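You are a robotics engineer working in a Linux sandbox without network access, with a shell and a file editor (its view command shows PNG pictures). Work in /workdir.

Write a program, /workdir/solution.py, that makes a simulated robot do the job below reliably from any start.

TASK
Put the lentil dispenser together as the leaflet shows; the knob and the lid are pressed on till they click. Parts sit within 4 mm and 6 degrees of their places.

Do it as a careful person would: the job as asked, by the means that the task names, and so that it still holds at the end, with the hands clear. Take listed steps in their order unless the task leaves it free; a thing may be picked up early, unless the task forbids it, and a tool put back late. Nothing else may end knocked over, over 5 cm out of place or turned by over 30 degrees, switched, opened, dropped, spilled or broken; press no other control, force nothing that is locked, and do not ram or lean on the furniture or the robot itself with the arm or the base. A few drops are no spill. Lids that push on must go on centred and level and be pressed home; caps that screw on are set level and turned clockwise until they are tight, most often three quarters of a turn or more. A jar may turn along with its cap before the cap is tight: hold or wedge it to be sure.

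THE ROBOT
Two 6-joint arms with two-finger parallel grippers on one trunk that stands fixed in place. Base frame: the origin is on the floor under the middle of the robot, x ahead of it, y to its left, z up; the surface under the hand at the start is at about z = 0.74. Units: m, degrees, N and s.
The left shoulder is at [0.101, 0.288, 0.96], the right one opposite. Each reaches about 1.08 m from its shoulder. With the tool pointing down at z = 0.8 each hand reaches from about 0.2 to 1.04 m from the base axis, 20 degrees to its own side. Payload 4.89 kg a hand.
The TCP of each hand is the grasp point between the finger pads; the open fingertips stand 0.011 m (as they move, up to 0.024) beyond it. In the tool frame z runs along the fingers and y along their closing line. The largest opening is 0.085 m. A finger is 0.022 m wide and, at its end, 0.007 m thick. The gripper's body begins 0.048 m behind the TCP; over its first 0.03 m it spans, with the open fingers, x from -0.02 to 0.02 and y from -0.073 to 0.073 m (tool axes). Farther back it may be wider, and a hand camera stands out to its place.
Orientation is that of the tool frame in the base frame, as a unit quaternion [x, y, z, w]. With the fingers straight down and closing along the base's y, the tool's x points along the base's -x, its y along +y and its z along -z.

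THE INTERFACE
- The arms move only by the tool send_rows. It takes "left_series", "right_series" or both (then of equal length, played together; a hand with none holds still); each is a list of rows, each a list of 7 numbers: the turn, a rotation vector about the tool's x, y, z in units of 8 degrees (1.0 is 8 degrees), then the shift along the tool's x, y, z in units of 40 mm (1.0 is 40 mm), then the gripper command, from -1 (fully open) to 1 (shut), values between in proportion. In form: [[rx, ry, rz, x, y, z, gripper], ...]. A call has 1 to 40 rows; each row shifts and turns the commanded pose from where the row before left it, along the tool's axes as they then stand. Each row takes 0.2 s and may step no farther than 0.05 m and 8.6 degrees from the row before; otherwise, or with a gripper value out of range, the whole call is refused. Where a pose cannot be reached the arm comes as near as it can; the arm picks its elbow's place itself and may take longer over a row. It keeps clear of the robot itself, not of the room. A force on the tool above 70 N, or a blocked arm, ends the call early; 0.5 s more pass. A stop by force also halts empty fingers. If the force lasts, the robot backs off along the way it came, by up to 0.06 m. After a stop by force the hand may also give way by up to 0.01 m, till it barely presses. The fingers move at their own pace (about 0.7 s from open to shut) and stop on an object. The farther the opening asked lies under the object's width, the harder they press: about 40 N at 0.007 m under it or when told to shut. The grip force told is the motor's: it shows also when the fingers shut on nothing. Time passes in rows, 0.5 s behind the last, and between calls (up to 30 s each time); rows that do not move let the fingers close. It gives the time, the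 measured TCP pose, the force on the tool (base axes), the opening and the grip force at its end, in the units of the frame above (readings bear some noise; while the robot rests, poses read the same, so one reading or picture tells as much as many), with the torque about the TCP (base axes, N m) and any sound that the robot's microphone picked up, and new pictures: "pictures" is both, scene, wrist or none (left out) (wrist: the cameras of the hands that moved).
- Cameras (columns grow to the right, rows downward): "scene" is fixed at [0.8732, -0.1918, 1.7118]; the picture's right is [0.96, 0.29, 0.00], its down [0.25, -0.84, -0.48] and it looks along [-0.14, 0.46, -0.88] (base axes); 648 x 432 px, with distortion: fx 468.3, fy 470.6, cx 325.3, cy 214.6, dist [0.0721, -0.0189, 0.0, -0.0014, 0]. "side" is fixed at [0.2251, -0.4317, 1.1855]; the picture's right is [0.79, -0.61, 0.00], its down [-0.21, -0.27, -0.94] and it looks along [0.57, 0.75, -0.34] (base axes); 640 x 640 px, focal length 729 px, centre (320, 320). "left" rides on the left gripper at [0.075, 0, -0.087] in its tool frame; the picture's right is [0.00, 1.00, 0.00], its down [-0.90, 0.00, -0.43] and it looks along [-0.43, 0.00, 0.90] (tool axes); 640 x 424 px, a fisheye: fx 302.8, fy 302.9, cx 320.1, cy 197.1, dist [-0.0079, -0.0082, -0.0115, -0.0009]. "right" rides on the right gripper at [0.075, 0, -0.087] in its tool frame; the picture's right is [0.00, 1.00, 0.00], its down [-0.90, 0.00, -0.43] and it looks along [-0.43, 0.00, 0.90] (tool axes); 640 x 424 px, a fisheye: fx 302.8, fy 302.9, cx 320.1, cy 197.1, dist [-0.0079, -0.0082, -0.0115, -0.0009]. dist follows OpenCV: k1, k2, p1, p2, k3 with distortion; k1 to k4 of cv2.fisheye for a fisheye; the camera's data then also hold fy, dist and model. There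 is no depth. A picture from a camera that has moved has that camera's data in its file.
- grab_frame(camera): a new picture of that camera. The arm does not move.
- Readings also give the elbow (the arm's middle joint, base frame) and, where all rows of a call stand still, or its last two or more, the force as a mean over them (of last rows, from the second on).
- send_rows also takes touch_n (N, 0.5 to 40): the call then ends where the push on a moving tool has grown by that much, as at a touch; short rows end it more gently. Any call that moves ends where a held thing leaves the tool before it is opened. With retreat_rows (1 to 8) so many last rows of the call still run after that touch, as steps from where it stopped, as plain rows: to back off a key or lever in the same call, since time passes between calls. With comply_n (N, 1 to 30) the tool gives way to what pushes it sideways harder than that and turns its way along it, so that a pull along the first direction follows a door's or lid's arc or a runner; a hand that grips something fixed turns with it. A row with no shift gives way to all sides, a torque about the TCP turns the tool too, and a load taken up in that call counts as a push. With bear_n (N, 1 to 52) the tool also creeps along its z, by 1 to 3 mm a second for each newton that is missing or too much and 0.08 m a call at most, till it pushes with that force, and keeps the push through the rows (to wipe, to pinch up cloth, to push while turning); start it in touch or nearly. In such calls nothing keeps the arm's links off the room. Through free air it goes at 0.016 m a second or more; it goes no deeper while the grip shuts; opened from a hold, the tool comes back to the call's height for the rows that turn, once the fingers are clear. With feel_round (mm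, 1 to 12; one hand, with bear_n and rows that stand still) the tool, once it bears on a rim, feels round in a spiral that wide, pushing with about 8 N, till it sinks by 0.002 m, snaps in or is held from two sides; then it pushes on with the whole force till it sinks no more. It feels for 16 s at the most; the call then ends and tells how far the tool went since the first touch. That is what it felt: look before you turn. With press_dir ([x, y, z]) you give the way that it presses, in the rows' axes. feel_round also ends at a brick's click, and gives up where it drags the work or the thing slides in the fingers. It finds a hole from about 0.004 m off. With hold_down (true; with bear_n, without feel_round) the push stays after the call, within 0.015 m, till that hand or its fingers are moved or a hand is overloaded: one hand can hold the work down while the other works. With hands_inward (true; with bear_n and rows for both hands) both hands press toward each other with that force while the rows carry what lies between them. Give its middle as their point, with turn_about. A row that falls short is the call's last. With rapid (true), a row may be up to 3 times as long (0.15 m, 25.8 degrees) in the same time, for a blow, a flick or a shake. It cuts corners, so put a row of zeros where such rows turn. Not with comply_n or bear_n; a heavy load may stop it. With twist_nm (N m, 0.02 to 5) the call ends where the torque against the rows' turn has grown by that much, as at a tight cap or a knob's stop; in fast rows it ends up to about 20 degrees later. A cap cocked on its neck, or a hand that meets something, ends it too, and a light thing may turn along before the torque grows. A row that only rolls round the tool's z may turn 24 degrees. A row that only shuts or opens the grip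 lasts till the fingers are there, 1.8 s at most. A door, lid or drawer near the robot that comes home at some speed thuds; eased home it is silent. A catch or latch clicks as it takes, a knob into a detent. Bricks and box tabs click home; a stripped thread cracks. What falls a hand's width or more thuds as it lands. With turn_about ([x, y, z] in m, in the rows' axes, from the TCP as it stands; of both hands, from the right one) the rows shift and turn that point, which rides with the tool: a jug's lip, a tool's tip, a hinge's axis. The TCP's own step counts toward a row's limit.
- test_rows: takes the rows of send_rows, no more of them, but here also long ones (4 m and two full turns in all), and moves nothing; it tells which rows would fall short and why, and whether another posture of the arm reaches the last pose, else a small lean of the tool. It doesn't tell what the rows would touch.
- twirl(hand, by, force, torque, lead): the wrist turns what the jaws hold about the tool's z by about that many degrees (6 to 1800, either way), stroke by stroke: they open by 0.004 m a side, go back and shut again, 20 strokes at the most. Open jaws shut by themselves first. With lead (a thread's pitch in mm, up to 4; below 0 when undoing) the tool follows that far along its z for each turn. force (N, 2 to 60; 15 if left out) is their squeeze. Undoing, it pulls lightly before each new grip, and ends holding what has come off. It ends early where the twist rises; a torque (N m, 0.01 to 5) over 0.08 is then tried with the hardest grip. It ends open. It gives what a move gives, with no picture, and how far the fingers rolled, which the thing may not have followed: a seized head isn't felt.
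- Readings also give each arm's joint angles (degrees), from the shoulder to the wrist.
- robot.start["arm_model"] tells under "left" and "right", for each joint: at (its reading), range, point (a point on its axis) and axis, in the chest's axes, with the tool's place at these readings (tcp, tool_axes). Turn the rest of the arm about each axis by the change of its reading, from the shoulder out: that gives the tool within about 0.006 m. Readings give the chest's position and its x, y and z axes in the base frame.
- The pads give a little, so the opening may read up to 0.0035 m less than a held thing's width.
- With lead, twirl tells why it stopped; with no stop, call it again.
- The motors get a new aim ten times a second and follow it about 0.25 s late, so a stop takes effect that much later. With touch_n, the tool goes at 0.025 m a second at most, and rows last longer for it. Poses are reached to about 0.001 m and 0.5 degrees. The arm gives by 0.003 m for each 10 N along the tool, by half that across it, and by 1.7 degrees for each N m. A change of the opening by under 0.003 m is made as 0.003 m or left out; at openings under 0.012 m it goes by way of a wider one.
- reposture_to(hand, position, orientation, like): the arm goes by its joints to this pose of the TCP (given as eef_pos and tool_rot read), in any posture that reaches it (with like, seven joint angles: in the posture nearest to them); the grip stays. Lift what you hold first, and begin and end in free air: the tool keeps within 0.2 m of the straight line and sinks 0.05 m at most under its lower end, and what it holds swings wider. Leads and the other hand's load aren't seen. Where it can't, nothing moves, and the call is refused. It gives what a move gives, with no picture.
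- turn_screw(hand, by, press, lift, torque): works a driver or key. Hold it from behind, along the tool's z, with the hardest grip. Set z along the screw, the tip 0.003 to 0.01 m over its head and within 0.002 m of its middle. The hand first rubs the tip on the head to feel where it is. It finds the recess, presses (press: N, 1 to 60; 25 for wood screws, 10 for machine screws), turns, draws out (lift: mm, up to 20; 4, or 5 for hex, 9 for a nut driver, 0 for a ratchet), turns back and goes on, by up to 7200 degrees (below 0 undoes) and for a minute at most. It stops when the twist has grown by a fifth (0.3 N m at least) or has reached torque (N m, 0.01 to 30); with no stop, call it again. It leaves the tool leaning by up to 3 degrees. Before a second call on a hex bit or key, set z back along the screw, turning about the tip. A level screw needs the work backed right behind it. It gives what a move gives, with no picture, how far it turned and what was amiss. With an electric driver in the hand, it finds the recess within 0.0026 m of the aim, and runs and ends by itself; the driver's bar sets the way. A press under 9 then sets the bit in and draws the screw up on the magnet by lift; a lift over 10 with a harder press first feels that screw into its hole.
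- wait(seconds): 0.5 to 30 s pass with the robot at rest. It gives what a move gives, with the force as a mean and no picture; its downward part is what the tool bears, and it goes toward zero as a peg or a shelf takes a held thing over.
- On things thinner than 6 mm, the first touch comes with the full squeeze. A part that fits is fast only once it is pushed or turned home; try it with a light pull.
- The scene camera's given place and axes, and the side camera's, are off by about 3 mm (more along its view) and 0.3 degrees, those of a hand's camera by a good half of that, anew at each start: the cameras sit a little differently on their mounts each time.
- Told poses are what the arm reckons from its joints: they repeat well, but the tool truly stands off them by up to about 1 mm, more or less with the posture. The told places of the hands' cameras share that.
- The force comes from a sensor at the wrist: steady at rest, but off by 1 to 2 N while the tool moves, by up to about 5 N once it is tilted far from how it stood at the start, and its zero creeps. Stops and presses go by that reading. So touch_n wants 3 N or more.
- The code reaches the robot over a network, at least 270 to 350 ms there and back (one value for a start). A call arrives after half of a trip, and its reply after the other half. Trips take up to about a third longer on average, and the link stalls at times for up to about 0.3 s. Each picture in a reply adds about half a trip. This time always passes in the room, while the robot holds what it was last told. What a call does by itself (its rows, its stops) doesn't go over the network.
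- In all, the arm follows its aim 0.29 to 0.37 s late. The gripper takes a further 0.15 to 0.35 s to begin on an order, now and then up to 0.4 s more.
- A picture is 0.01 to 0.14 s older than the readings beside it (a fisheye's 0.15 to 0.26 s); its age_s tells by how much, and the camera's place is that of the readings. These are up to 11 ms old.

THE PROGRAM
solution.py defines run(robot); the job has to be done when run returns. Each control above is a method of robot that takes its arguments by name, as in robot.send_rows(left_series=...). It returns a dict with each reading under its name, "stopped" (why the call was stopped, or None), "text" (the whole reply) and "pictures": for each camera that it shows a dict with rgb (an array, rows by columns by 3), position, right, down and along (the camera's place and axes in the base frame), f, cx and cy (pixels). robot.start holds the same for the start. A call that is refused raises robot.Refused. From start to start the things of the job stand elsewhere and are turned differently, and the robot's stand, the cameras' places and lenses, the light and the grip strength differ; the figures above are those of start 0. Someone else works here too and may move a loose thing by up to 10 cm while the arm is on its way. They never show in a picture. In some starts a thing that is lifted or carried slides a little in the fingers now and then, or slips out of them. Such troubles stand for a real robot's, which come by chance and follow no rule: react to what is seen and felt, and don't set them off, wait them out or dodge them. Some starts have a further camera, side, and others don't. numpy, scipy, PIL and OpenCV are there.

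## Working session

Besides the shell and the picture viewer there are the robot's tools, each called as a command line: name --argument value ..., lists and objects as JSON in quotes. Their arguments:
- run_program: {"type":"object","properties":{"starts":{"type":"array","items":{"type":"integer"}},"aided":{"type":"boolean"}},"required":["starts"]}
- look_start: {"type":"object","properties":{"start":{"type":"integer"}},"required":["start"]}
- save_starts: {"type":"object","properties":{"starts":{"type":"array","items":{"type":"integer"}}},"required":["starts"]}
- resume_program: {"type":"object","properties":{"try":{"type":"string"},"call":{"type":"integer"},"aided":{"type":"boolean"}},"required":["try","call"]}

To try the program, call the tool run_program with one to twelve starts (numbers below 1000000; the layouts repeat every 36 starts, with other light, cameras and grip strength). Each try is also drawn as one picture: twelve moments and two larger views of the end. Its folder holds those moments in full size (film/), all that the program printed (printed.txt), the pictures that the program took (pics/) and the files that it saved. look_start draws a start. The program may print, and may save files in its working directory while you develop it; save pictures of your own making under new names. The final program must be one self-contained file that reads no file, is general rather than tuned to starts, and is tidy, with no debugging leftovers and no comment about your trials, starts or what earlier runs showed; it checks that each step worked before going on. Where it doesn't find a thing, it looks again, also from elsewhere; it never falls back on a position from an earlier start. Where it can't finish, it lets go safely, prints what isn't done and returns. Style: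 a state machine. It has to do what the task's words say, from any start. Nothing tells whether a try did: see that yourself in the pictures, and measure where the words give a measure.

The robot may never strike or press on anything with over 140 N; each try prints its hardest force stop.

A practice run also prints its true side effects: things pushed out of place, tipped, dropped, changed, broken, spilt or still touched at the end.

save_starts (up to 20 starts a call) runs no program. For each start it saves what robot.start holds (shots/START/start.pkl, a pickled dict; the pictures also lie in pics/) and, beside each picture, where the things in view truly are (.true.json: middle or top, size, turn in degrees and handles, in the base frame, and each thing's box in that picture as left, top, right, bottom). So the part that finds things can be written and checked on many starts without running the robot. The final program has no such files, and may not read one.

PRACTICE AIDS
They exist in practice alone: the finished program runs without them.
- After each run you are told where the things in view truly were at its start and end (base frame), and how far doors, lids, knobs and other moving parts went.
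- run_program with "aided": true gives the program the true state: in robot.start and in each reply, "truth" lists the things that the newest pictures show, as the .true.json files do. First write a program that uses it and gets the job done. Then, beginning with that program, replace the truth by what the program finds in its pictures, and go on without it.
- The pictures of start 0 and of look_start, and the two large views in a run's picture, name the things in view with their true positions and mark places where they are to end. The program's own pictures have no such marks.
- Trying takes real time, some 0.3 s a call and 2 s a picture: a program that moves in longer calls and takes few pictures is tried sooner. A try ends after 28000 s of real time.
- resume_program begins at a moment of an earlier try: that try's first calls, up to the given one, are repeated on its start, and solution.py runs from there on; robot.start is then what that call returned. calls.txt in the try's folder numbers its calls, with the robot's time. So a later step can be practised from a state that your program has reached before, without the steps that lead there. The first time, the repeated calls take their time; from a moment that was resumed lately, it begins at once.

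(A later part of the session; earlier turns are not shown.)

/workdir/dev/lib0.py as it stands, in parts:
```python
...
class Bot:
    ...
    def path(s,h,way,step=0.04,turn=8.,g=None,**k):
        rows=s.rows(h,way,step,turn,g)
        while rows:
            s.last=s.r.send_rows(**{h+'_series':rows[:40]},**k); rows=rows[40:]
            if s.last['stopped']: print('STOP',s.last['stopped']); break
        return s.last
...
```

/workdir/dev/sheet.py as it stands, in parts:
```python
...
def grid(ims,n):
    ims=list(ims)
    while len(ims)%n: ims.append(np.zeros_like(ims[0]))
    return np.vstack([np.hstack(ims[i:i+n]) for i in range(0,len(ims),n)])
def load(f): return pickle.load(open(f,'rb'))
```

```bash
cd /workdir; cat dev/lib0.py; cat dev/kin0.py; cat dev/sheet.py; cat tools_dump.py; python3 tools_dump.py | head -150
```

```text
import numpy as np, cv2, pickle, time
from scipy.spatial.transform import Rotation as Rot

DOWN = np.array([[-1.,0,0],[0,1,0],[0,0,-1]])
def Rz(a): return Rot.from_euler('z',a,degrees=True).as_matrix()
def Ry(a): return Rot.from_euler('y',a,degrees=True).as_matrix()
def Rx(a): return Rot.from_euler('x',a,degrees=True).as_matrix()
CAMP=np.array([0.075,0,-0.087])
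CAMR=np.array([[0,1,0],[-0.9021,0,-0.4314],[-0.4314,0,0.9021]]).T

class Bot:
    def __init__(s,robot):
        s.r=robot; s.last=robot.start; s.g={'left':-1.,'right':-1.}; s.n=0
    def pose(s,h):
        return np.array(s.last[h+'_eef_pos']),Rot.from_quat(s.last[h+'_tool_rot']).as_matrix()
    def rows(s,h,way,step=0.04,turn=8.,g=None):
        p,R=s.pose(h); rows=[]
        if g is not None: s.g[h]=g
        for p1,R1 in way:
            p1=np.array(p1,float)
            rv=Rot.from_matrix(R.T@R1).as_rotvec()
            n=max(1,int(np.ceil(max(np.linalg.norm(p1-p)/step,np.degrees(np.linalg.norm(rv))/turn))))
            d=(p1-p)/n
            for i in range(n):
                rows.append([*(np.degrees(rv)/n/8),*(R.T@d/0.04),s.g[h]])
                R=R@Rot.from_rotvec(rv/n).as_matrix()
            p=p1
        return [[float(v) for v in r] for r in rows]
    def go(s,h,p,R,**k): return s.path(h,[(p,R)],**k)
    def path(s,h,way,step=0.04,turn=8.,g=None,**k):
        rows=s.rows(h,way,step,turn,g)
        while rows:
            s.last=s.r.send_rows(**{h+'_series':rows[:40]},**k); rows=rows[40:]
            if s.last['stopped']: print('STOP',s.last['stopped']); break
        return s.last
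    def snap(s,cam,name):
        r=s.r.grab_frame(camera=cam)
        pic=r['pictures'][cam]
        pickle.dump(dict(pic=pic,read={k:v for k,v in s.last.items() if k!='pictures'},truth=r.get('truth')),open(name+'.pkl','wb'))
        return pic
def look_pose(target,dist,R,up=0.0):
    """TCP place so that the camera, at dist, has target `up` degrees above its axis."""
    C=R@CAMR
    d=C@np.array([0,-np.sin(np.radians(up)),np.cos(np.radians(up))])
    return np.array(target)-d*dist-R@CAMP
def ik(h,p,R):
    s=1 if h=='left' else -1
    z=R[:,2]; w=np.array(p)-0.242*z-[0.06,0.42*s,0.96]
    rho=np.hypot(w[0],w[1]); phi=np.arctan2(w[1],w[0])+s*np.arcsin(0.134/rho)
    r=np.array([np.cos(phi),np.sin(phi),0]); l=np.array([-r[1],r[0],0])
    a=np.cross(z,l); a/=np.linalg.norm(a)
    q5=np.arccos(-s*z@l); q6=-s*np.arctan2(np.cross(-a,R[:,0])@z,-a@R[:,0])
    u=w-0.1*a; x,y=u@r,u[2]
    c=(x*x+y*y-0.425**2-0.392**2)/(2*0.425*0.392)
    if c>1: return None
    q3=np.arccos(c); q2=np.arctan2(x,y)-np.arctan2(0.392*np.sin(q3),0.425+0.392*c)
    q4=q2+q3+np.pi/2-np.arctan2(a@r,a[2])
    return np.degrees([-s*phi,q2,q3,q4,q5,q6])
import sys; sys.path.insert(0,'/workdir/dev')
from cam import *; import pickle
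def crop(pic,c,half,px=480,gamma=0.8):
    p=np.array(pic['position']); a=np.array(c)-p; a/=np.linalg.norm(a)
    u=np.array(pic['right'])-a*(a@pic['right']); u/=np.linalg.norm(u); v=np.cross(a,u)
    u,v=-u,-v
    im=rectify(pic,np.array(c)-u*half-v*half,u,v,px,px,2*half/px)
    return (255*(im/255.)**gamma).astype(np.uint8)[:,:,::-1].copy()
def grid(ims,n):
    ims=list(ims)
    while len(ims)%n: ims.append(np.zeros_like(ims[0]))
    return np.vstack([np.hstack(ims[i:i+n]) for i in range(0,len(ims),n)])
def load(f): return pickle.load(open(f,'rb'))
import json,pickle,glob,sys
import numpy as np
def truth(s):
    T={}
    for f in glob.glob(f'shots/{s}/pics/*.true.json'):
        for t in json.load(open(f))['things']:
            T[(t['name'],tuple(t['centre']))]=t
    return [t for k,t in sorted(T.items())]
if __name__=='__main__':
  names=set()
  for s in range(36):
    T=truth(s)
    px=[t for t in T if t['name']=='post'][0]['centre']
    out=f'{s:2d} px{px[0]:.3f},{px[1]:.3f} '
    for n,a in [('dispenser foot','F'),('spill tray','T'),('catch cup','C'),('bridge','B'),('wheel housing','H'),('paddle wheel','W'),('turning knob','K'),('canister','Cn'),('canister lid','L')]:
        t=[t for t in T if t['name']==n]
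        if not t: out+=f'{a} none|'; continue
        t=t[0]
        out+=f"{a} {(t['centre'][0]-px[0]-0.075)*1000:4.0f},{(t['centre'][1]-px[1]+0.135)*1000:4.0f} {t['yaw']:4.0f}"+(f" t{t['tilt']}z{t['centre'][2]}" if t['tilt'] and a!='W' else '')+'|'
    print(out)
    names|={t['name'] for t in T}
  print(names)
 0 px0.699,0.455 F  -56, -16   87|T   65, 160  -90|C  165, 262  113 t35z0.77|B   81, 394  -13 t8z0.759|H  120,-144  110|W  -61,-135  -90|K -126,-228  -94|Cn  124,-309   58|L  -29,-358  175|
 1 px0.699,0.455 F  -55,   1  113|T   65, 160  -90|C  -95, 354  118|B  106, 335  159|H  112,-150  103|W  -61,-135  -90|K  148,-287  110|Cn   64,-331   91|L  -72,-358   10|
 2 px0.749,0.455 F   -0,   0  -90|T   69, 141  -18|C  -92, 359  158|B  108, 371 -175 t8z0.759|H   58,-144   61|W  -61,-135  -90|K   92,-271  175|Cn  -83,-302  -96|L   53,-372  -46|
 3 px0.699,0.455 F  -28,  16  -80|T   65, 160  -90|C  -58, 343 -179|B   64, 367  -46 t8z0.759|H   52,-148   68|W  -61,-135  -90|K  -97,-241 -119|Cn   59,-375   -3|L   71,-262  -88|
 4 px0.749,0.455 F  -43,  20    5|T   65, 160  -90|C  166, 264    7 t34z0.77|B   -5, 355   88 t8z0.759|H   37,-155  -15|W  -61,-135  -90|K  -60,-245   74|Cn   52,-333 -137|L  -74,-335   61|
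 5 px0.699,0.455 F  -69, -19   97|T    8, 147  169|C  -29, 350  -54|B  126, 333   72|H  108,-139  105|W  -61,-135  -90|K   63,-358  -78|Cn  -58,-209   -5|L -108,-368 -139|
 6 px0.749,0.455 F   -0,   0  -90|T   -8, 150 -103|C   13, 298  -49|B  160, 304  -23 t8z0.759|H   90,-131   81|W  -61,-135  -90|K    2,-217  147|Cn   97,-269 -161|L  -22,-342  149|
 7 px0.699,0.455 F    0,   0  -90|T   65, 160  -90|C  -42, 351   68|B  100, 350 -114 t8z0.759|H  119,-114   21|W  -61,-135  -90|K -130,-235  168|Cn   67,-348 -161|L  -65,-345   -7|
 8 px0.799,0.455 F   -0,   0  -90|T   65, 160  -90|C  -38, 349  157|B  102, 382  -90 t8z0.759|H -124, -18  -92|W  -61,-135  -90|K   19,-351  -77|Cn  -23,-232  -59|L  -66,-379    0|
 9 px0.699,0.455 F    0,   0  -90|T  -10, 144  178|C    0, 380  124|B  144, 322  138 t8z0.759|H   75,-135  -90|W  -61,-135  -90|K  -99,-237  -84|Cn   55,-269    2|L  -93,-351  -90|
10 px0.699,0.455 F   65,  11  164|T   54, 155 -100|C  -60, 375   13|B   49, 328  -63|H   47,-109  -99|W  -61,-135  -90|K  -18,-227 -120|Cn  103,-337  124|L  -16,-347   28|
11 px0.699,0.455 F   70,  28  174|T    6, 158    6|C  -24, 255  -75|B   87, 382   36 t8z0.759|H   75,-135  -90|W  -61,-135  -90|K    3,-233 -116|Cn   54,-325 -134|L  -92,-230   41|
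12 px0.695,0.454 F   73,  42    0|T   65, 160  -90|C  -40, 315  148|B  123, 340   34 t8z0.759|H -132, -52  -71|W  -61,-135  -90|K   56,-249  147|Cn   66,-340  -53|L  -62,-346  -89|
13 px0.697,0.445 F   31,  24  178|T   65, 161  -90|C  -17, 373   20|B   79, 266 -173|H -122, -43   97|W  -60,-135  -90|K   87,-203   23|Cn   63,-322   90|L  -77,-376  155|
14 px0.699,0.455 F    0,   0  -90|T   92, 152   25|C -106, 267  -86|B  104, 371   91 t8z0.759|H   41,-166    8|W  -61,-135  -90|K  -34,-382  147|Cn   89,-316   59|L -128,-317   95|
15 px0.699,0.455 F   11,  26   -3|T   65, 160  -90|C  -44, 328  -40|B  119, 381 -156 t8z0.759|H  206,-340 -161 t90z0.768|W  -61,-135  -90|K  113,-242   88|Cn   27,-249   95|L  -78,-290  -73|
16 px0.697,0.421 F   46,  -9  -19|T   19, 158  108|C  -38, 332  -30|B   91, 330   86|H -120, -33 -176|W  -60,-135  -90|K -128,-207   91|Cn   98,-312  -66|L  -78,-284 -178|
17 px0.749,0.455 F   26,  21    2|T   65, 160  -90|C  -70, 306  150|B   92, 335  -13|H   39,-166 -144|W  -61,-135  -90|K -105,-446   39 t180z0.75|Cn  117,-299  -10|L   -8,-341  -80|
18 px0.699,0.455 F    8,  17 -157|T   65, 160  -90|C  -56, 291  -49|B  103, 324   52|H   44,-130   82|W  -61,-135  -90|K    1,-247   88|Cn   88,-299  123|L -104,-301   22|
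19 px0.699,0.455 F  -61,  12 -175|T   44, 157  -60|C  -60, 294  100|B   80, 362 -116 t8z0.759|H   75,-135  -90|W  -61,-135  -90|K  -44,-216 -135|Cn -102,-350  162|L   24,-349   78|
20 px0.699,0.455 F   41, -13   12|T   19, 151   84|C  -79, 355  135|B   27, 300   68|H   75,-135  -90|W  -61,-135  -90|K  -45,-414  -17|Cn   53,-252    6|L  -99,-246  -17|
21 px0.698,0.543 F    1,   1  -90|T   65, 161  -90|C  -89, 278  -36|B   30, 343   86 t8z0.759|H   48,-129  138|W  -59,-135  -90|K -110,-292   14|Cn   93,-282   85|L  -76,-369   87|
22 px0.699,0.455 F  -12, -24   -4|T   78, 135   28|C -102, 309 -120|B   86, 325 -128|H   75,-193   34|W  -61,-135  -90|K  -24,-204  -55|Cn   61,-327  117|L  -66,-373 -137|
23 px0.699,0.455 F   27,   7  119|T   65, 160  -90|C  -70, 265  -90|B   51, 362  -25|H   91,-154   57|W  -61,-135  -90|K  -36,-209  -78|Cn   73,-342 -148|L  -85,-293  163|
24 px0.699,0.455 F  -74,  -1  124|T   76, 117  100|C  -11, 280   19|B  102, 335 -118|H   97,-172  -43|W  -61,-135  -90|K  -85,-408 -162|Cn  131,-320 -112|L  -21,-310   56|
25 px0.744,0.447 F   55,  21 -174|T   65, 159  -90|C  -95, 277   93|B   17, 374 -170|H   75,-136  -90|W  -61,-135  -90|K  -69,-243   89|Cn   59,-273  100|L -119,-367   51|
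26 px0.699,0.455 F    0,   0  -90|T   65, 160  -90|C  -17, 369 -109|B   39, 273 -178|H -113, -14 -173|W  -61,-135  -90|K  -28,-231 -160|Cn  128,-315  -93|L -102,-394  -89 t25z0.766|
27 px0.699,0.455 F    0,   0  -90|T  103, 152 -104|C  -84, 352  167|B   14, 355  103 t8z0.759|H  117,-125   12|W  -61,-135  -90|K  -93,-205   46|Cn   81,-342  167|L -108,-377  -65|
28 px0.749,0.505 F   47,  13 -104|T   65, 160  -90|C  -62, 353 -120|B   85, 326  158|H   44,-150  120|W  -61,-135  -90|K  107,-320  108|Cn -112,-233  156|L   10,-363  -24|
29 px0.699,0.455 F  -80,  35  -98|T   55, 127    1|C  -85, 302 -100|B   33, 355   89 t8z0.759|H   23,-194   89|W  -61,-135  -90|K  133,-243  -74|Cn -111,-375   29|L   43,-369  110|
30 px0.699,0.455 F   20,  30 -173|T   65, 160  -90|C  -25, 297   79|B   65, 300  -90|H  113,-103   70|W  -61,-135  -90|K  -31,-231 -118|Cn   75,-245  -90|L   30,-337  176|
31 px0.699,0.505 F  -54,   7 -154|T   65, 160  -90|C   77, 342   54|B  -79, 350  177|H   49,-148  134|W  -61,-135  -90|K  -70,-246 -165|Cn  103,-315   67|L  -73,-358   66|
32 px0.699,0.455 F   60,   4  144|T   65, 160  -90|C   -8, 325  -74|B  151, 339 -150 t8z0.759|H -122,  34  137|W  -61,-135  -90|K  -25,-233  -63|Cn   57,-323   41|L -100,-323  157|
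33 px0.699,0.455 F  -32,  27 -167|T   65, 160  -90|C -101, 339    3|B   55, 329 -161|H   89,-193  153|W  -61,-135  -90|K   65,-331 -175|Cn  -77,-378 -100|L  -69,-242  111|
34 px0.699,0.455 F   41,  12    0|T   65, 147 -150|C -123, 341 -168|B   33, 338   59|H  120,-139   79|W  -61,-135  -90|K  -71,-239  152|Cn   57,-309  -25|L -111,-378   49|
35 px0.798,0.466 F  -50,  -4   94|T   86,  57 -174|C -105, 264  -27|B  125, 363  138|H   37,-124 -179|W  -60,-135  -90|K  -92,-227   30|Cn -108,-361  109|L   66,-362  140|
{'dispenser foot', 'post', 'bridge', 'checked napkin', 'spill tray', 'turning knob', 'canister', 'canister lid', 'paddle wheel', 'door', 'catch cup', 'dispenser board', 'door lever', 'wheel housing'}
```

```bash
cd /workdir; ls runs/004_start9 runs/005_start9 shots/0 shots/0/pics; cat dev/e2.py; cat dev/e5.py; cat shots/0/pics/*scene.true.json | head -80
```

```text
runs/004_start9:
bridge_0.pkl
bridge_1.pkl
bridge_2.pkl
bridge_3.pkl
calls.txt
can_0.pkl
can_1.pkl
can_2.pkl
can_3.pkl
cup_0.pkl
cup_1.pkl
cup_2.pkl
cup_3.pkl
film
film.png
foot_0.pkl
foot_1.pkl
foot_2.pkl
foot_3.pkl
housing_0.pkl
housing_1.pkl
housing_2.pkl
housing_3.pkl
knob_0.pkl
knob_1.pkl
knob_2.pkl
knob_3.pkl
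lid_0.pkl
lid_1.pkl
lid_2.pkl
lid_3.pkl
pics
post_0.pkl
post_1.pkl
post_2.pkl
post_3.pkl
printed.txt
solution.py
tray_0.pkl
tray_1.pkl
tray_2.pkl
tray_3.pkl
wheel_0.pkl
wheel_1.pkl
wheel_2.pkl
wheel_3.pkl
wheel_4.pkl

runs/005_start9:
bridge_in.pkl
bridge_u0.pkl
bridge_u1.pkl
calls.txt
can_in.pkl
can_u0.pkl
can_u1.pkl
film
film.png
housing_0.pkl
housing_1.pkl
housing_2.pkl
housing_3.pkl
housing_in.pkl
housing_u0.pkl
housing_u1.pkl
knob_in.pkl
knob_u0.pkl
knob_u1.pkl
lid_in.pkl
lid_u0.pkl
lid_u1.pkl
pics
printed.txt
solution.py

shots/0:
pics
start.pkl

shots/0/pics:
000_left.json
000_left.png
000_left.true.json
000_right.json
000_right.png
000_right.true.json
000_scene.json
000_scene.png
000_scene.true.json
000_side.json
000_side.png
000_side.true.json
def run(robot):
    b=Bot(robot)
    T={}
    for t in robot.start['truth']: T.setdefault(t['name'],[]).append(t)
    def survey(h,name,c,views):
        for k,(yaw,tilt,dist,up) in enumerate(views):
            R=Rz(yaw)@Ry(-tilt)@DOWN
            p=look_pose(c,dist,R,up=up)
            p0,R0=b.pose(h)
            hi=max(p[2],p0[2],0.90)
            b.path(h,[([p0[0],p0[1],hi],R0),([p[0],p[1],hi],R),(p,R)],step=0.03)
            b.last=robot.wait(seconds=0.5)
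            print(name,k,np.round(p,3),b.last[h+'_eef_pos'])
            b.snap(h,f'{name}_{k}')
    b.go('right',[0.5,-0.3,1.1],DOWN)
    c=lambda n:np.array(T[n][0]['centre'])
    V=lambda d:[(0,-20,d+0.02,0),(0,25,d,0),(70,20,d,0),(-70,20,d,0)]
    survey('left','cup',c('catch cup'),V(0.16))
    survey('left','bridge',c('bridge'),V(0.17))
    survey('left','post',c('post')+[0,0.03,0],V(0.19))
    survey('left','tray',c('spill tray'),[(0,-20,0.17,0),(0,0,0.15,0),(70,10,0.17,0),(-70,10,0.17,0)])
    survey('left','foot',c('dispenser foot'),V(0.19))
    b.go('left',[0.6,0.5,1.1],DOWN)
    survey('right','housing',c('wheel housing'),V(0.17))
    survey('right','wheel',c('paddle wheel'),V(0.15)+[(90,35,0.14,0)])
    survey('right','knob',c('turning knob'),V(0.15))
    survey('right','can',c('canister'),V(0.19))
    survey('right','lid',c('canister lid'),V(0.16))
def run(robot):
    b=Bot(robot)
    h='left'
    def show(tag,h='left'):
        p,R=b.pose(h)
        print(tag,b.last['t'],p,b.last[h+'_contact_force'],b.last[h+'_finger_gap'],b.last['stopped'],[(k,v) for k,v in b.last.items() if 'sound' in k or 'hear' in k])
    def grip(g,h='left'):
        b.g[h]=g; b.last=robot.send_rows(**{h+'_series':[[0,0,0,0,0,0,g]]*2})
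    def tr():
        r=robot.grab_frame(camera='side')
        print('    ',[(t['name'][-7:],t['centre'],t['yaw'],t['tilt']) for t in r['truth'] if t['name'] in('wheel housing','paddle wheel','dispenser foot','turning knob')])
    def settle(h,p,R):
        b.go(h,p,R,step=0.02); b.last=robot.wait(seconds=0.5)
    K=np.array([0.689,-0.088,0.74]); F=np.array([0.7005,0.3192,0.887]); f=Rz(34)[:,0]
    al=30
    R=Rz(90)@Ry(al)@DOWN
    G=np.array([0,0,0.015])      # grasp point on knob axis
    p=K+G-R[:,2]*0.016
    b.path('right',[(p+[0,0,0.15],R),(p+[0,0,0.05],R)],g=0.)
    settle('right',p,R); grip(1.,'right'); show('knob','right')
    p1,R1=b.pose('right'); kb=R1.T@(K-p1); kd=R1.T@np.array([0,0,-1.])
    R2=Rz(34)@Ry(al-90)@DOWN
    place=lambda d:F-f*d-R2@kb
    b.path('right',[(p+[0,0,0.2],R),(place(0.15)+[0,0,0.03],R2),(place(0.08),R2)],turn=6); show('pre','right'); print(place(0.08),R2@kd)
    RH=Rz(34-180)@DOWN
    b.path('left',[([0.7,0.4,1.05],Rz(-70)@DOWN),(F+[0,0,0.1],RH)],g=-0.8); 
    settle('left',F+[0,0,0.018],RH); show('hold'); grip(1.); show('held')
    settle('right',place(0.05),R2); show('near','right'); print(place(0.05)); tr()
    b.snap('right','knobview'); b.snap('left','holdview')
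    for i in range(24):
        v=R2.T@f*0.001/0.04
        b.last=robot.send_rows(right_series=[[0,0,0,*v,1.],[0,0,0,0,0,0,1.],[0,0,0,0,0,0,1.]])
        pr=b.pose('right')[0]+R2@kb
        fr=np.array(b.last['right_mean force']); fl=np.array(b.last['left_contact_force'])
        print(i,'d=%.1f'%((F-pr)@f*1e3),'FR',(Rz(-34)@fr).round(1),'FL',(Rz(-34)@fl).round(1),'L moved %.1f'%((b.pose('left')[0]-F)@f*1e3),b.last['stopped'],[l for l in b.last['text'].split('\n') if 'sound' in l or 'click' in l])
    tr()
    grip(0.,'right'); tr()
{"time_s": 0.0, "things": [{"name": "dispenser foot", "centre": [0.718, 0.304, 0.772], "size": [0.152, 0.116, 0.032], "yaw": 87.0, "tilt": 0, "foot_top_z": [0.756, 0.788], "box": [287, 184, 353, 253]}, {"name": "spill tray", "centre": [0.839, 0.48, 0.762], "size": [0.092, 0.08, 0.013], "yaw": -90.0, "tilt": 0, "foot_top_z": [0.756, 0.769], "box": [369, 150, 408, 189]}, {"name": "catch cup", "centre": [0.939, 0.582, 0.77], "size": [0.053, 0.054, 0.042], "yaw": 113.0, "tilt": 35, "foot_top_z": [0.732, 0.808], "box": [425, 131, 451, 157]}, {"name": "post", "centre": [0.699, 0.455, 0.798], "size": [0.01, 0.01, 0.084], "yaw": -90.0, "tilt": 0, "foot_top_z": [0.756, 0.84], "box": [328, 143, 334, 164]}, {"name": "post", "centre": [0.699, 0.515, 0.798], "size": [0.01, 0.01, 0.084], "yaw": -90.0, "tilt": 0, "foot_top_z": [0.756, 0.84], "box": [335, 123, 341, 145]}, {"name": "bridge", "centre": [0.855, 0.714, 0.759], "size": [0.14, 0.063, 0.02], "yaw": -13.0, "tilt": 8, "foot_top_z": [0.74, 0.779], "box": [388, 88, 441, 114]}, {"name": "wheel housing", "centre": [0.894, 0.176, 0.787], "size": [0.056, 0.056, 0.062], "yaw": 110.0, "tilt": 0, "foot_top_z": [0.756, 0.818], "box": [368, 266, 400, 302]}, {"name": "paddle wheel", "centre": [0.713, 0.185, 0.775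], "size": [0.042, 0.038, 0.076], "yaw": -90.0, "tilt": 90, "foot_top_z": [0.756, 0.794], "box": [285, 250, 320, 273]}, {"name": "canister", "centre": [0.898, 0.011, 0.794], "size": [0.076, 0.076, 0.076], "yaw": 58.0, "tilt": 0, "foot_top_z": [0.756, 0.832], "box": [339, 332, 395, 395]}, {"name": "turning knob", "centre": [0.648, 0.092, 0.766], "size": [0.028, 0.028, 0.02], "yaw": -94.0, "tilt": 0, "foot_top_z": [0.756, 0.776], "box": [252, 286, 267, 301]}, {"name": "canister lid", "centre": [0.745, -0.038, 0.769], "size": [0.077, 0.077, 0.027], "yaw": 175.0, "tilt": 0, "foot_top_z": [0.756, 0.783], "box": [257, 344, 307, 396]}, {"name": "checked napkin", "centre": [0.82, -0.192, 0.761], "corners": [[0.855, -0.293, 0.741], [0.945, -0.241, 0.743], [0.74, -0.122, 0.744], [0.717, -0.17, 0.742]], "top_z": 0.801, "own_corners": [[0.827, -0.147, 0.741], [0.717, -0.17, 0.742], [0.845, -0.2, 0.78], [0.909, -0.246, 0.741]], "lies_open": 0.27, "box": [251, 415, 303, 433]}, {"name": "dispenser board", "centre": [0.774, 0.32, 0.758], "size": [0.77, 0.3, 0.036], "yaw": -90.0, "tilt": 0, "foot_top_z": [0.74, 0.776], "box": [221, 87, 439, 414]}]}
```

View /workdir/start0/pics/000_scene.png

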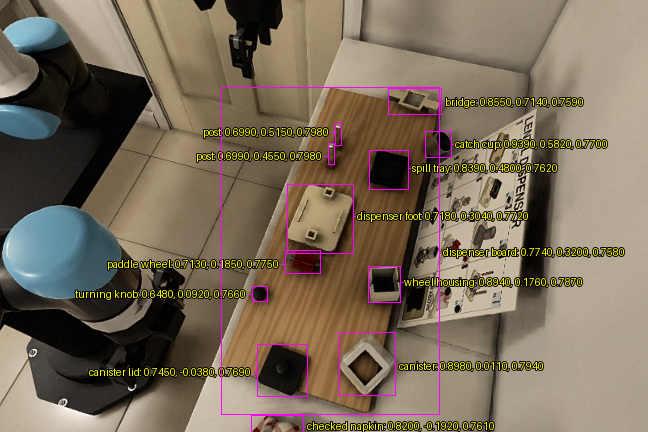

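View /workdir/start0/pics/000_left.png

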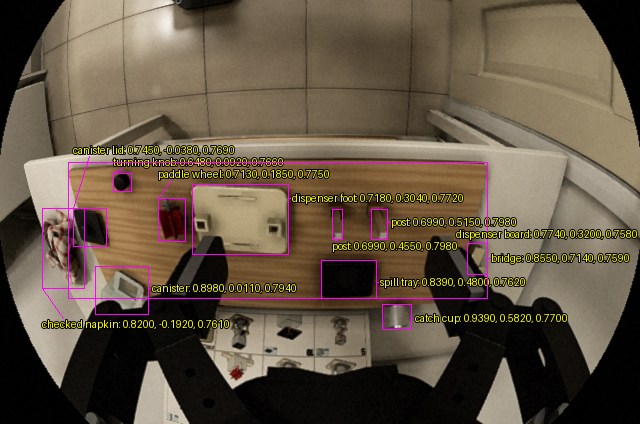

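```bash
cd /workdir; cat > tmp/m.py <<'E'
import sys,pickle; sys.path.insert(0,'dev')
from sheet import *
from tools_dump import truth
ims=[]
for s in range(0,36):
    st=pickle.load(open(f'shots/{s}/start.pkl','rb'))
    p=st['pictures']['left']
    ims.append(cv2.resize(p['rgb'][60:380,20:620,::-1],None,fx=.55,fy=.55,interpolation=cv2.INTER_AREA))
cv2.imwrite('tmp/a.png',grid(ims,6))
print(st.keys()); print({k:v for k,v in p.items() if k!='rgb'})
for s in range(36):
    st=pickle.load(open(f'shots/{s}/start.pkl','rb')); print(s,st['left_eef_pos'],st['left_tool_rot'],st['right_eef_pos'],list(st['pictures']),st['chest position'])
E
PYTHONPATH=. python3 tmp/m.py
```

```text
Traceback (most recent call last):
  File "/workdir/tmp/m.py", line 2, in <module>
    from sheet import *
  File "/workdir/dev/sheet.py", line 2, in <module>
    from cam import *; import pickle
    ^^^^^^^^^^^^^^^^^
  File "/workdir/dev/cam.py", line 1, in <module>
    import numpy as np, cv2
ModuleNotFoundError: No module named 'cv2'
```

View /workdir/tmp/a.png

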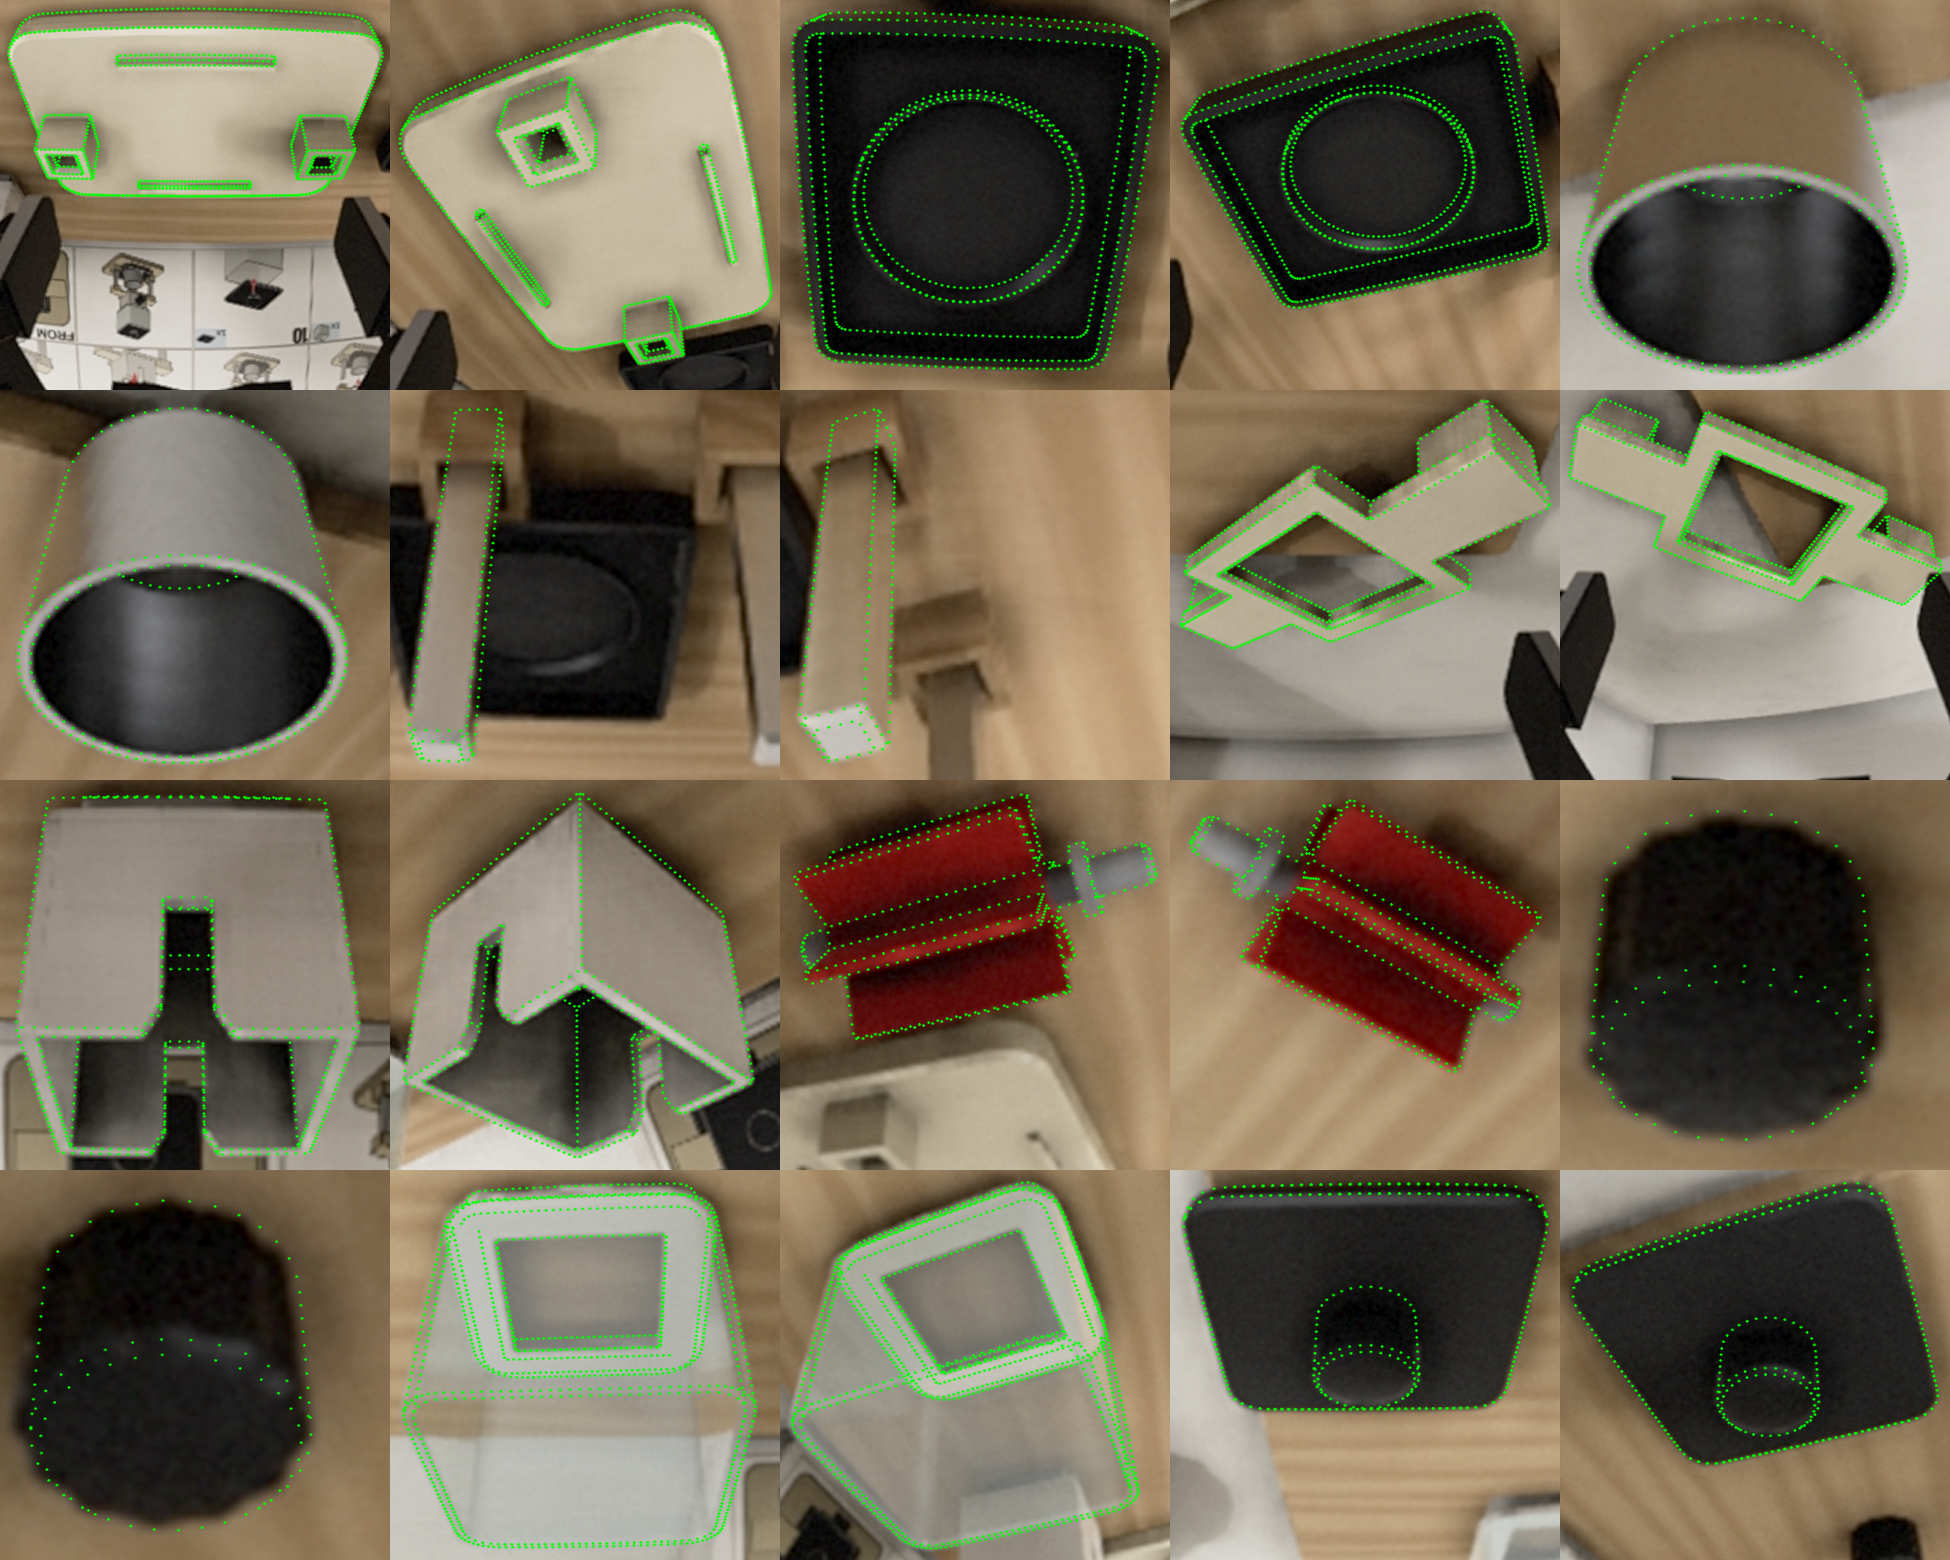

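```bash
cd /workdir; echo $PYTHONPATH; sed -i "s#sys.path.insert(0,'dev')#sys.path[:0]=['dev','.']#" tmp/m.py; python3 tmp/m.py | cut -c1-400 | head -24
```

```text
dict_keys(['stopped', 'text', 't', 'left_eef_pos', 'left_tool_rot', 'left_contact_force', 'left_wrist_torque', 'left_finger_gap', 'left_grip_force', 'left_joint angles', 'left_elbow', 'right_eef_pos', 'right_tool_rot', 'right_contact_force', 'right_wrist_torque', 'right_finger_gap', 'right_grip_force', 'right_joint angles', 'right_elbow', 'chest position', 'chest axes', 'pictures', 'arm_model'])
{'position': array([0.4226, 0.5109, 1.1451]), 'right': array([-0.e+00,  1.e+00, -5.e-04]), 'down': array([9.028e-01, 2.000e-04, 4.301e-01]), 'along': array([ 4.301e-01, -4.000e-04, -9.028e-01]), 'f': 302.8, 'cx': 320.1, 'cy': 197.1, 'fy': 302.9, 'dist': array([-0.0079, -0.0082, -0.0115, -0.0009]), 'model': 'fisheye', 'age_s': 0.249}
0 [0.5573, 0.4339, 1.0828] [0.0, 1.0, 0.0, 0.0] [0.61, -0.0904, 1.0625] ['scene', 'right', 'left', 'side'] [0.0, 0.0, 0.96]
1 [0.5406, 0.4453, 1.0184] [0.0, 1.0, 0.0, 0.0] [0.5606, 0.0058, 1.0922] ['scene', 'right', 'left', 'side'] [-0.0001, -0.0001, 0.96]
2 [0.3196, 0.7155, 1.0197] [0.0, 1.0, 0.0, 0.0] [0.5571, -0.0603, 1.0572] ['scene', 'right', 'left', 'side'] [-0.0, -0.0002, 0.9599]
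3 [0.5053, 0.5366, 1.0311] [0.0, 1.0, 0.0, 0.0] [0.4733, -0.0359, 1.1025] ['scene', 'right', 'left', 'side'] [0.0001, -0.0, 0.96]
4 [0.4812, 0.4026, 1.0779] [0.001, 1.0, 0.0, 0.0] [0.5541, -0.0852, 1.1045] ['scene', 'right', 'left', 'side'] [0.0001, -0.0, 0.96]
5 [0.3991, 0.4495, 1.09] [0.0, 1.0, 0.0, -0.001] [0.558, -0.0596, 1.0046] ['scene', 'right', 'left', 'side'] [0.0001, 0.0001, 0.9601]
6 [0.5965, 0.4328, 0.9967] [0.001, 1.0, 0.0, 0.0] [0.5556, -0.074, 1.0417] ['scene', 'right', 'left', 'side'] [-0.0001, 0.0, 0.9597]
7 [0.4551, 0.4212, 1.0654] [0.0, 1.0, 0.0, 0.0] [0.625, -0.0511, 1.0106] ['scene', 'right', 'left', 'side'] [0.0, 0.0001, 0.96]
8 [0.3153, 0.7214, 1.0062] [-0.001, 1.0, -0.001, 0.0] [0.56, 0.0289, 1.0155] ['scene', 'right', 'left', 'side'] [-0.0003, 0.0, 0.9598]
9 [0.4273, 0.4297, 1.0793] [0.001, 1.0, 0.0, 0.0] [0.6342, -0.066, 0.9984] ['scene', 'right', 'left', 'side'] [-0.0, 0.0, 0.96]
10 [0.5951, 0.4913, 1.0817] [0.0, 1.0, 0.0, 0.0] [0.5599, -0.0257, 1.0765] ['scene', 'right', 'left', 'side'] [-0.0, -0.0, 0.9599]
11 [0.4746, 0.5073, 1.0152] [0.001, 1.0, 0.0, 0.0] [0.5601, -0.0117, 1.0836] ['scene', 'right', 'left', 'side'] [0.0001, -0.0001, 0.96]
12 [0.4745, 0.4336, 1.0415] [0.0, 1.0, 0.0, 0.0] [0.5574, -0.059, 1.069] ['scene', 'right', 'left', 'side'] [-0.0, -0.0, 0.9602]
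13 [0.5407, 0.5233, 1.0376] [0.001, 1.0, 0.001, 0.001] [0.56, 0.0119, 1.0723] ['scene', 'right', 'left', 'side'] [-0.0, -0.0001, 0.9599]
14 [0.4733, 0.4698, 1.0349] [0.0, 1.0, 0.0, 0.0] [0.5577, -0.0594, 1.0611] ['scene', 'right', 'left', 'side'] [0.0, -0.0001, 0.9601]
15 [0.4295, 0.4842, 1.0279] [0.001, 1.0, 0.0, 0.0] [0.5571, -0.0643, 1.0441] ['scene', 'right', 'left', 'side'] [0.0001, 0.0, 0.9599]
16 [0.4447, 0.4128, 1.1048] [0.001, 1.0, 0.0, 0.001] [0.5599, 0.0116, 1.063] ['scene', 'right', 'left', 'side'] [-0.0001, -0.0002, 0.96]
17 [0.6077, 0.4493, 1.0018] [0.0, 1.0, 0.0, 0.0] [0.559, -0.039, 1.0514] ['scene', 'right', 'left', 'side'] [-0.0001, 0.0, 0.96]
18 [0.5021, 0.4745, 1.0949] [0.0, 1.0, -0.001, -0.001] [0.56, 0.0122, 1.0415] ['scene', 'right', 'left', 'side'] [-0.0001, 0.0001, 0.9601]
19 [0.6046, 0.4656, 1.0741] [0.0, 1.0, 0.0, 0.0] [0.5559, -0.0691, 1.0601] ['scene', 'right', 'left', 'side'] [-0.0001, -0.0001, 0.9599]
20 [0.4974, 0.4481, 1.0246] [0.0, 1.0, 0.0, -0.001] [0.5577, -0.0568, 1.0495] ['scene', 'right', 'left', 'side'] [-0.0001, -0.0002, 0.9597]
21 [0.4032, 0.5053, 1.0951] [0.001, 1.0, 0.0, 0.0] [0.558, 0.0482, 1.0419] ['scene', 'right', 'left', 'side'] [-0.0, 0.0001, 0.96]
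```

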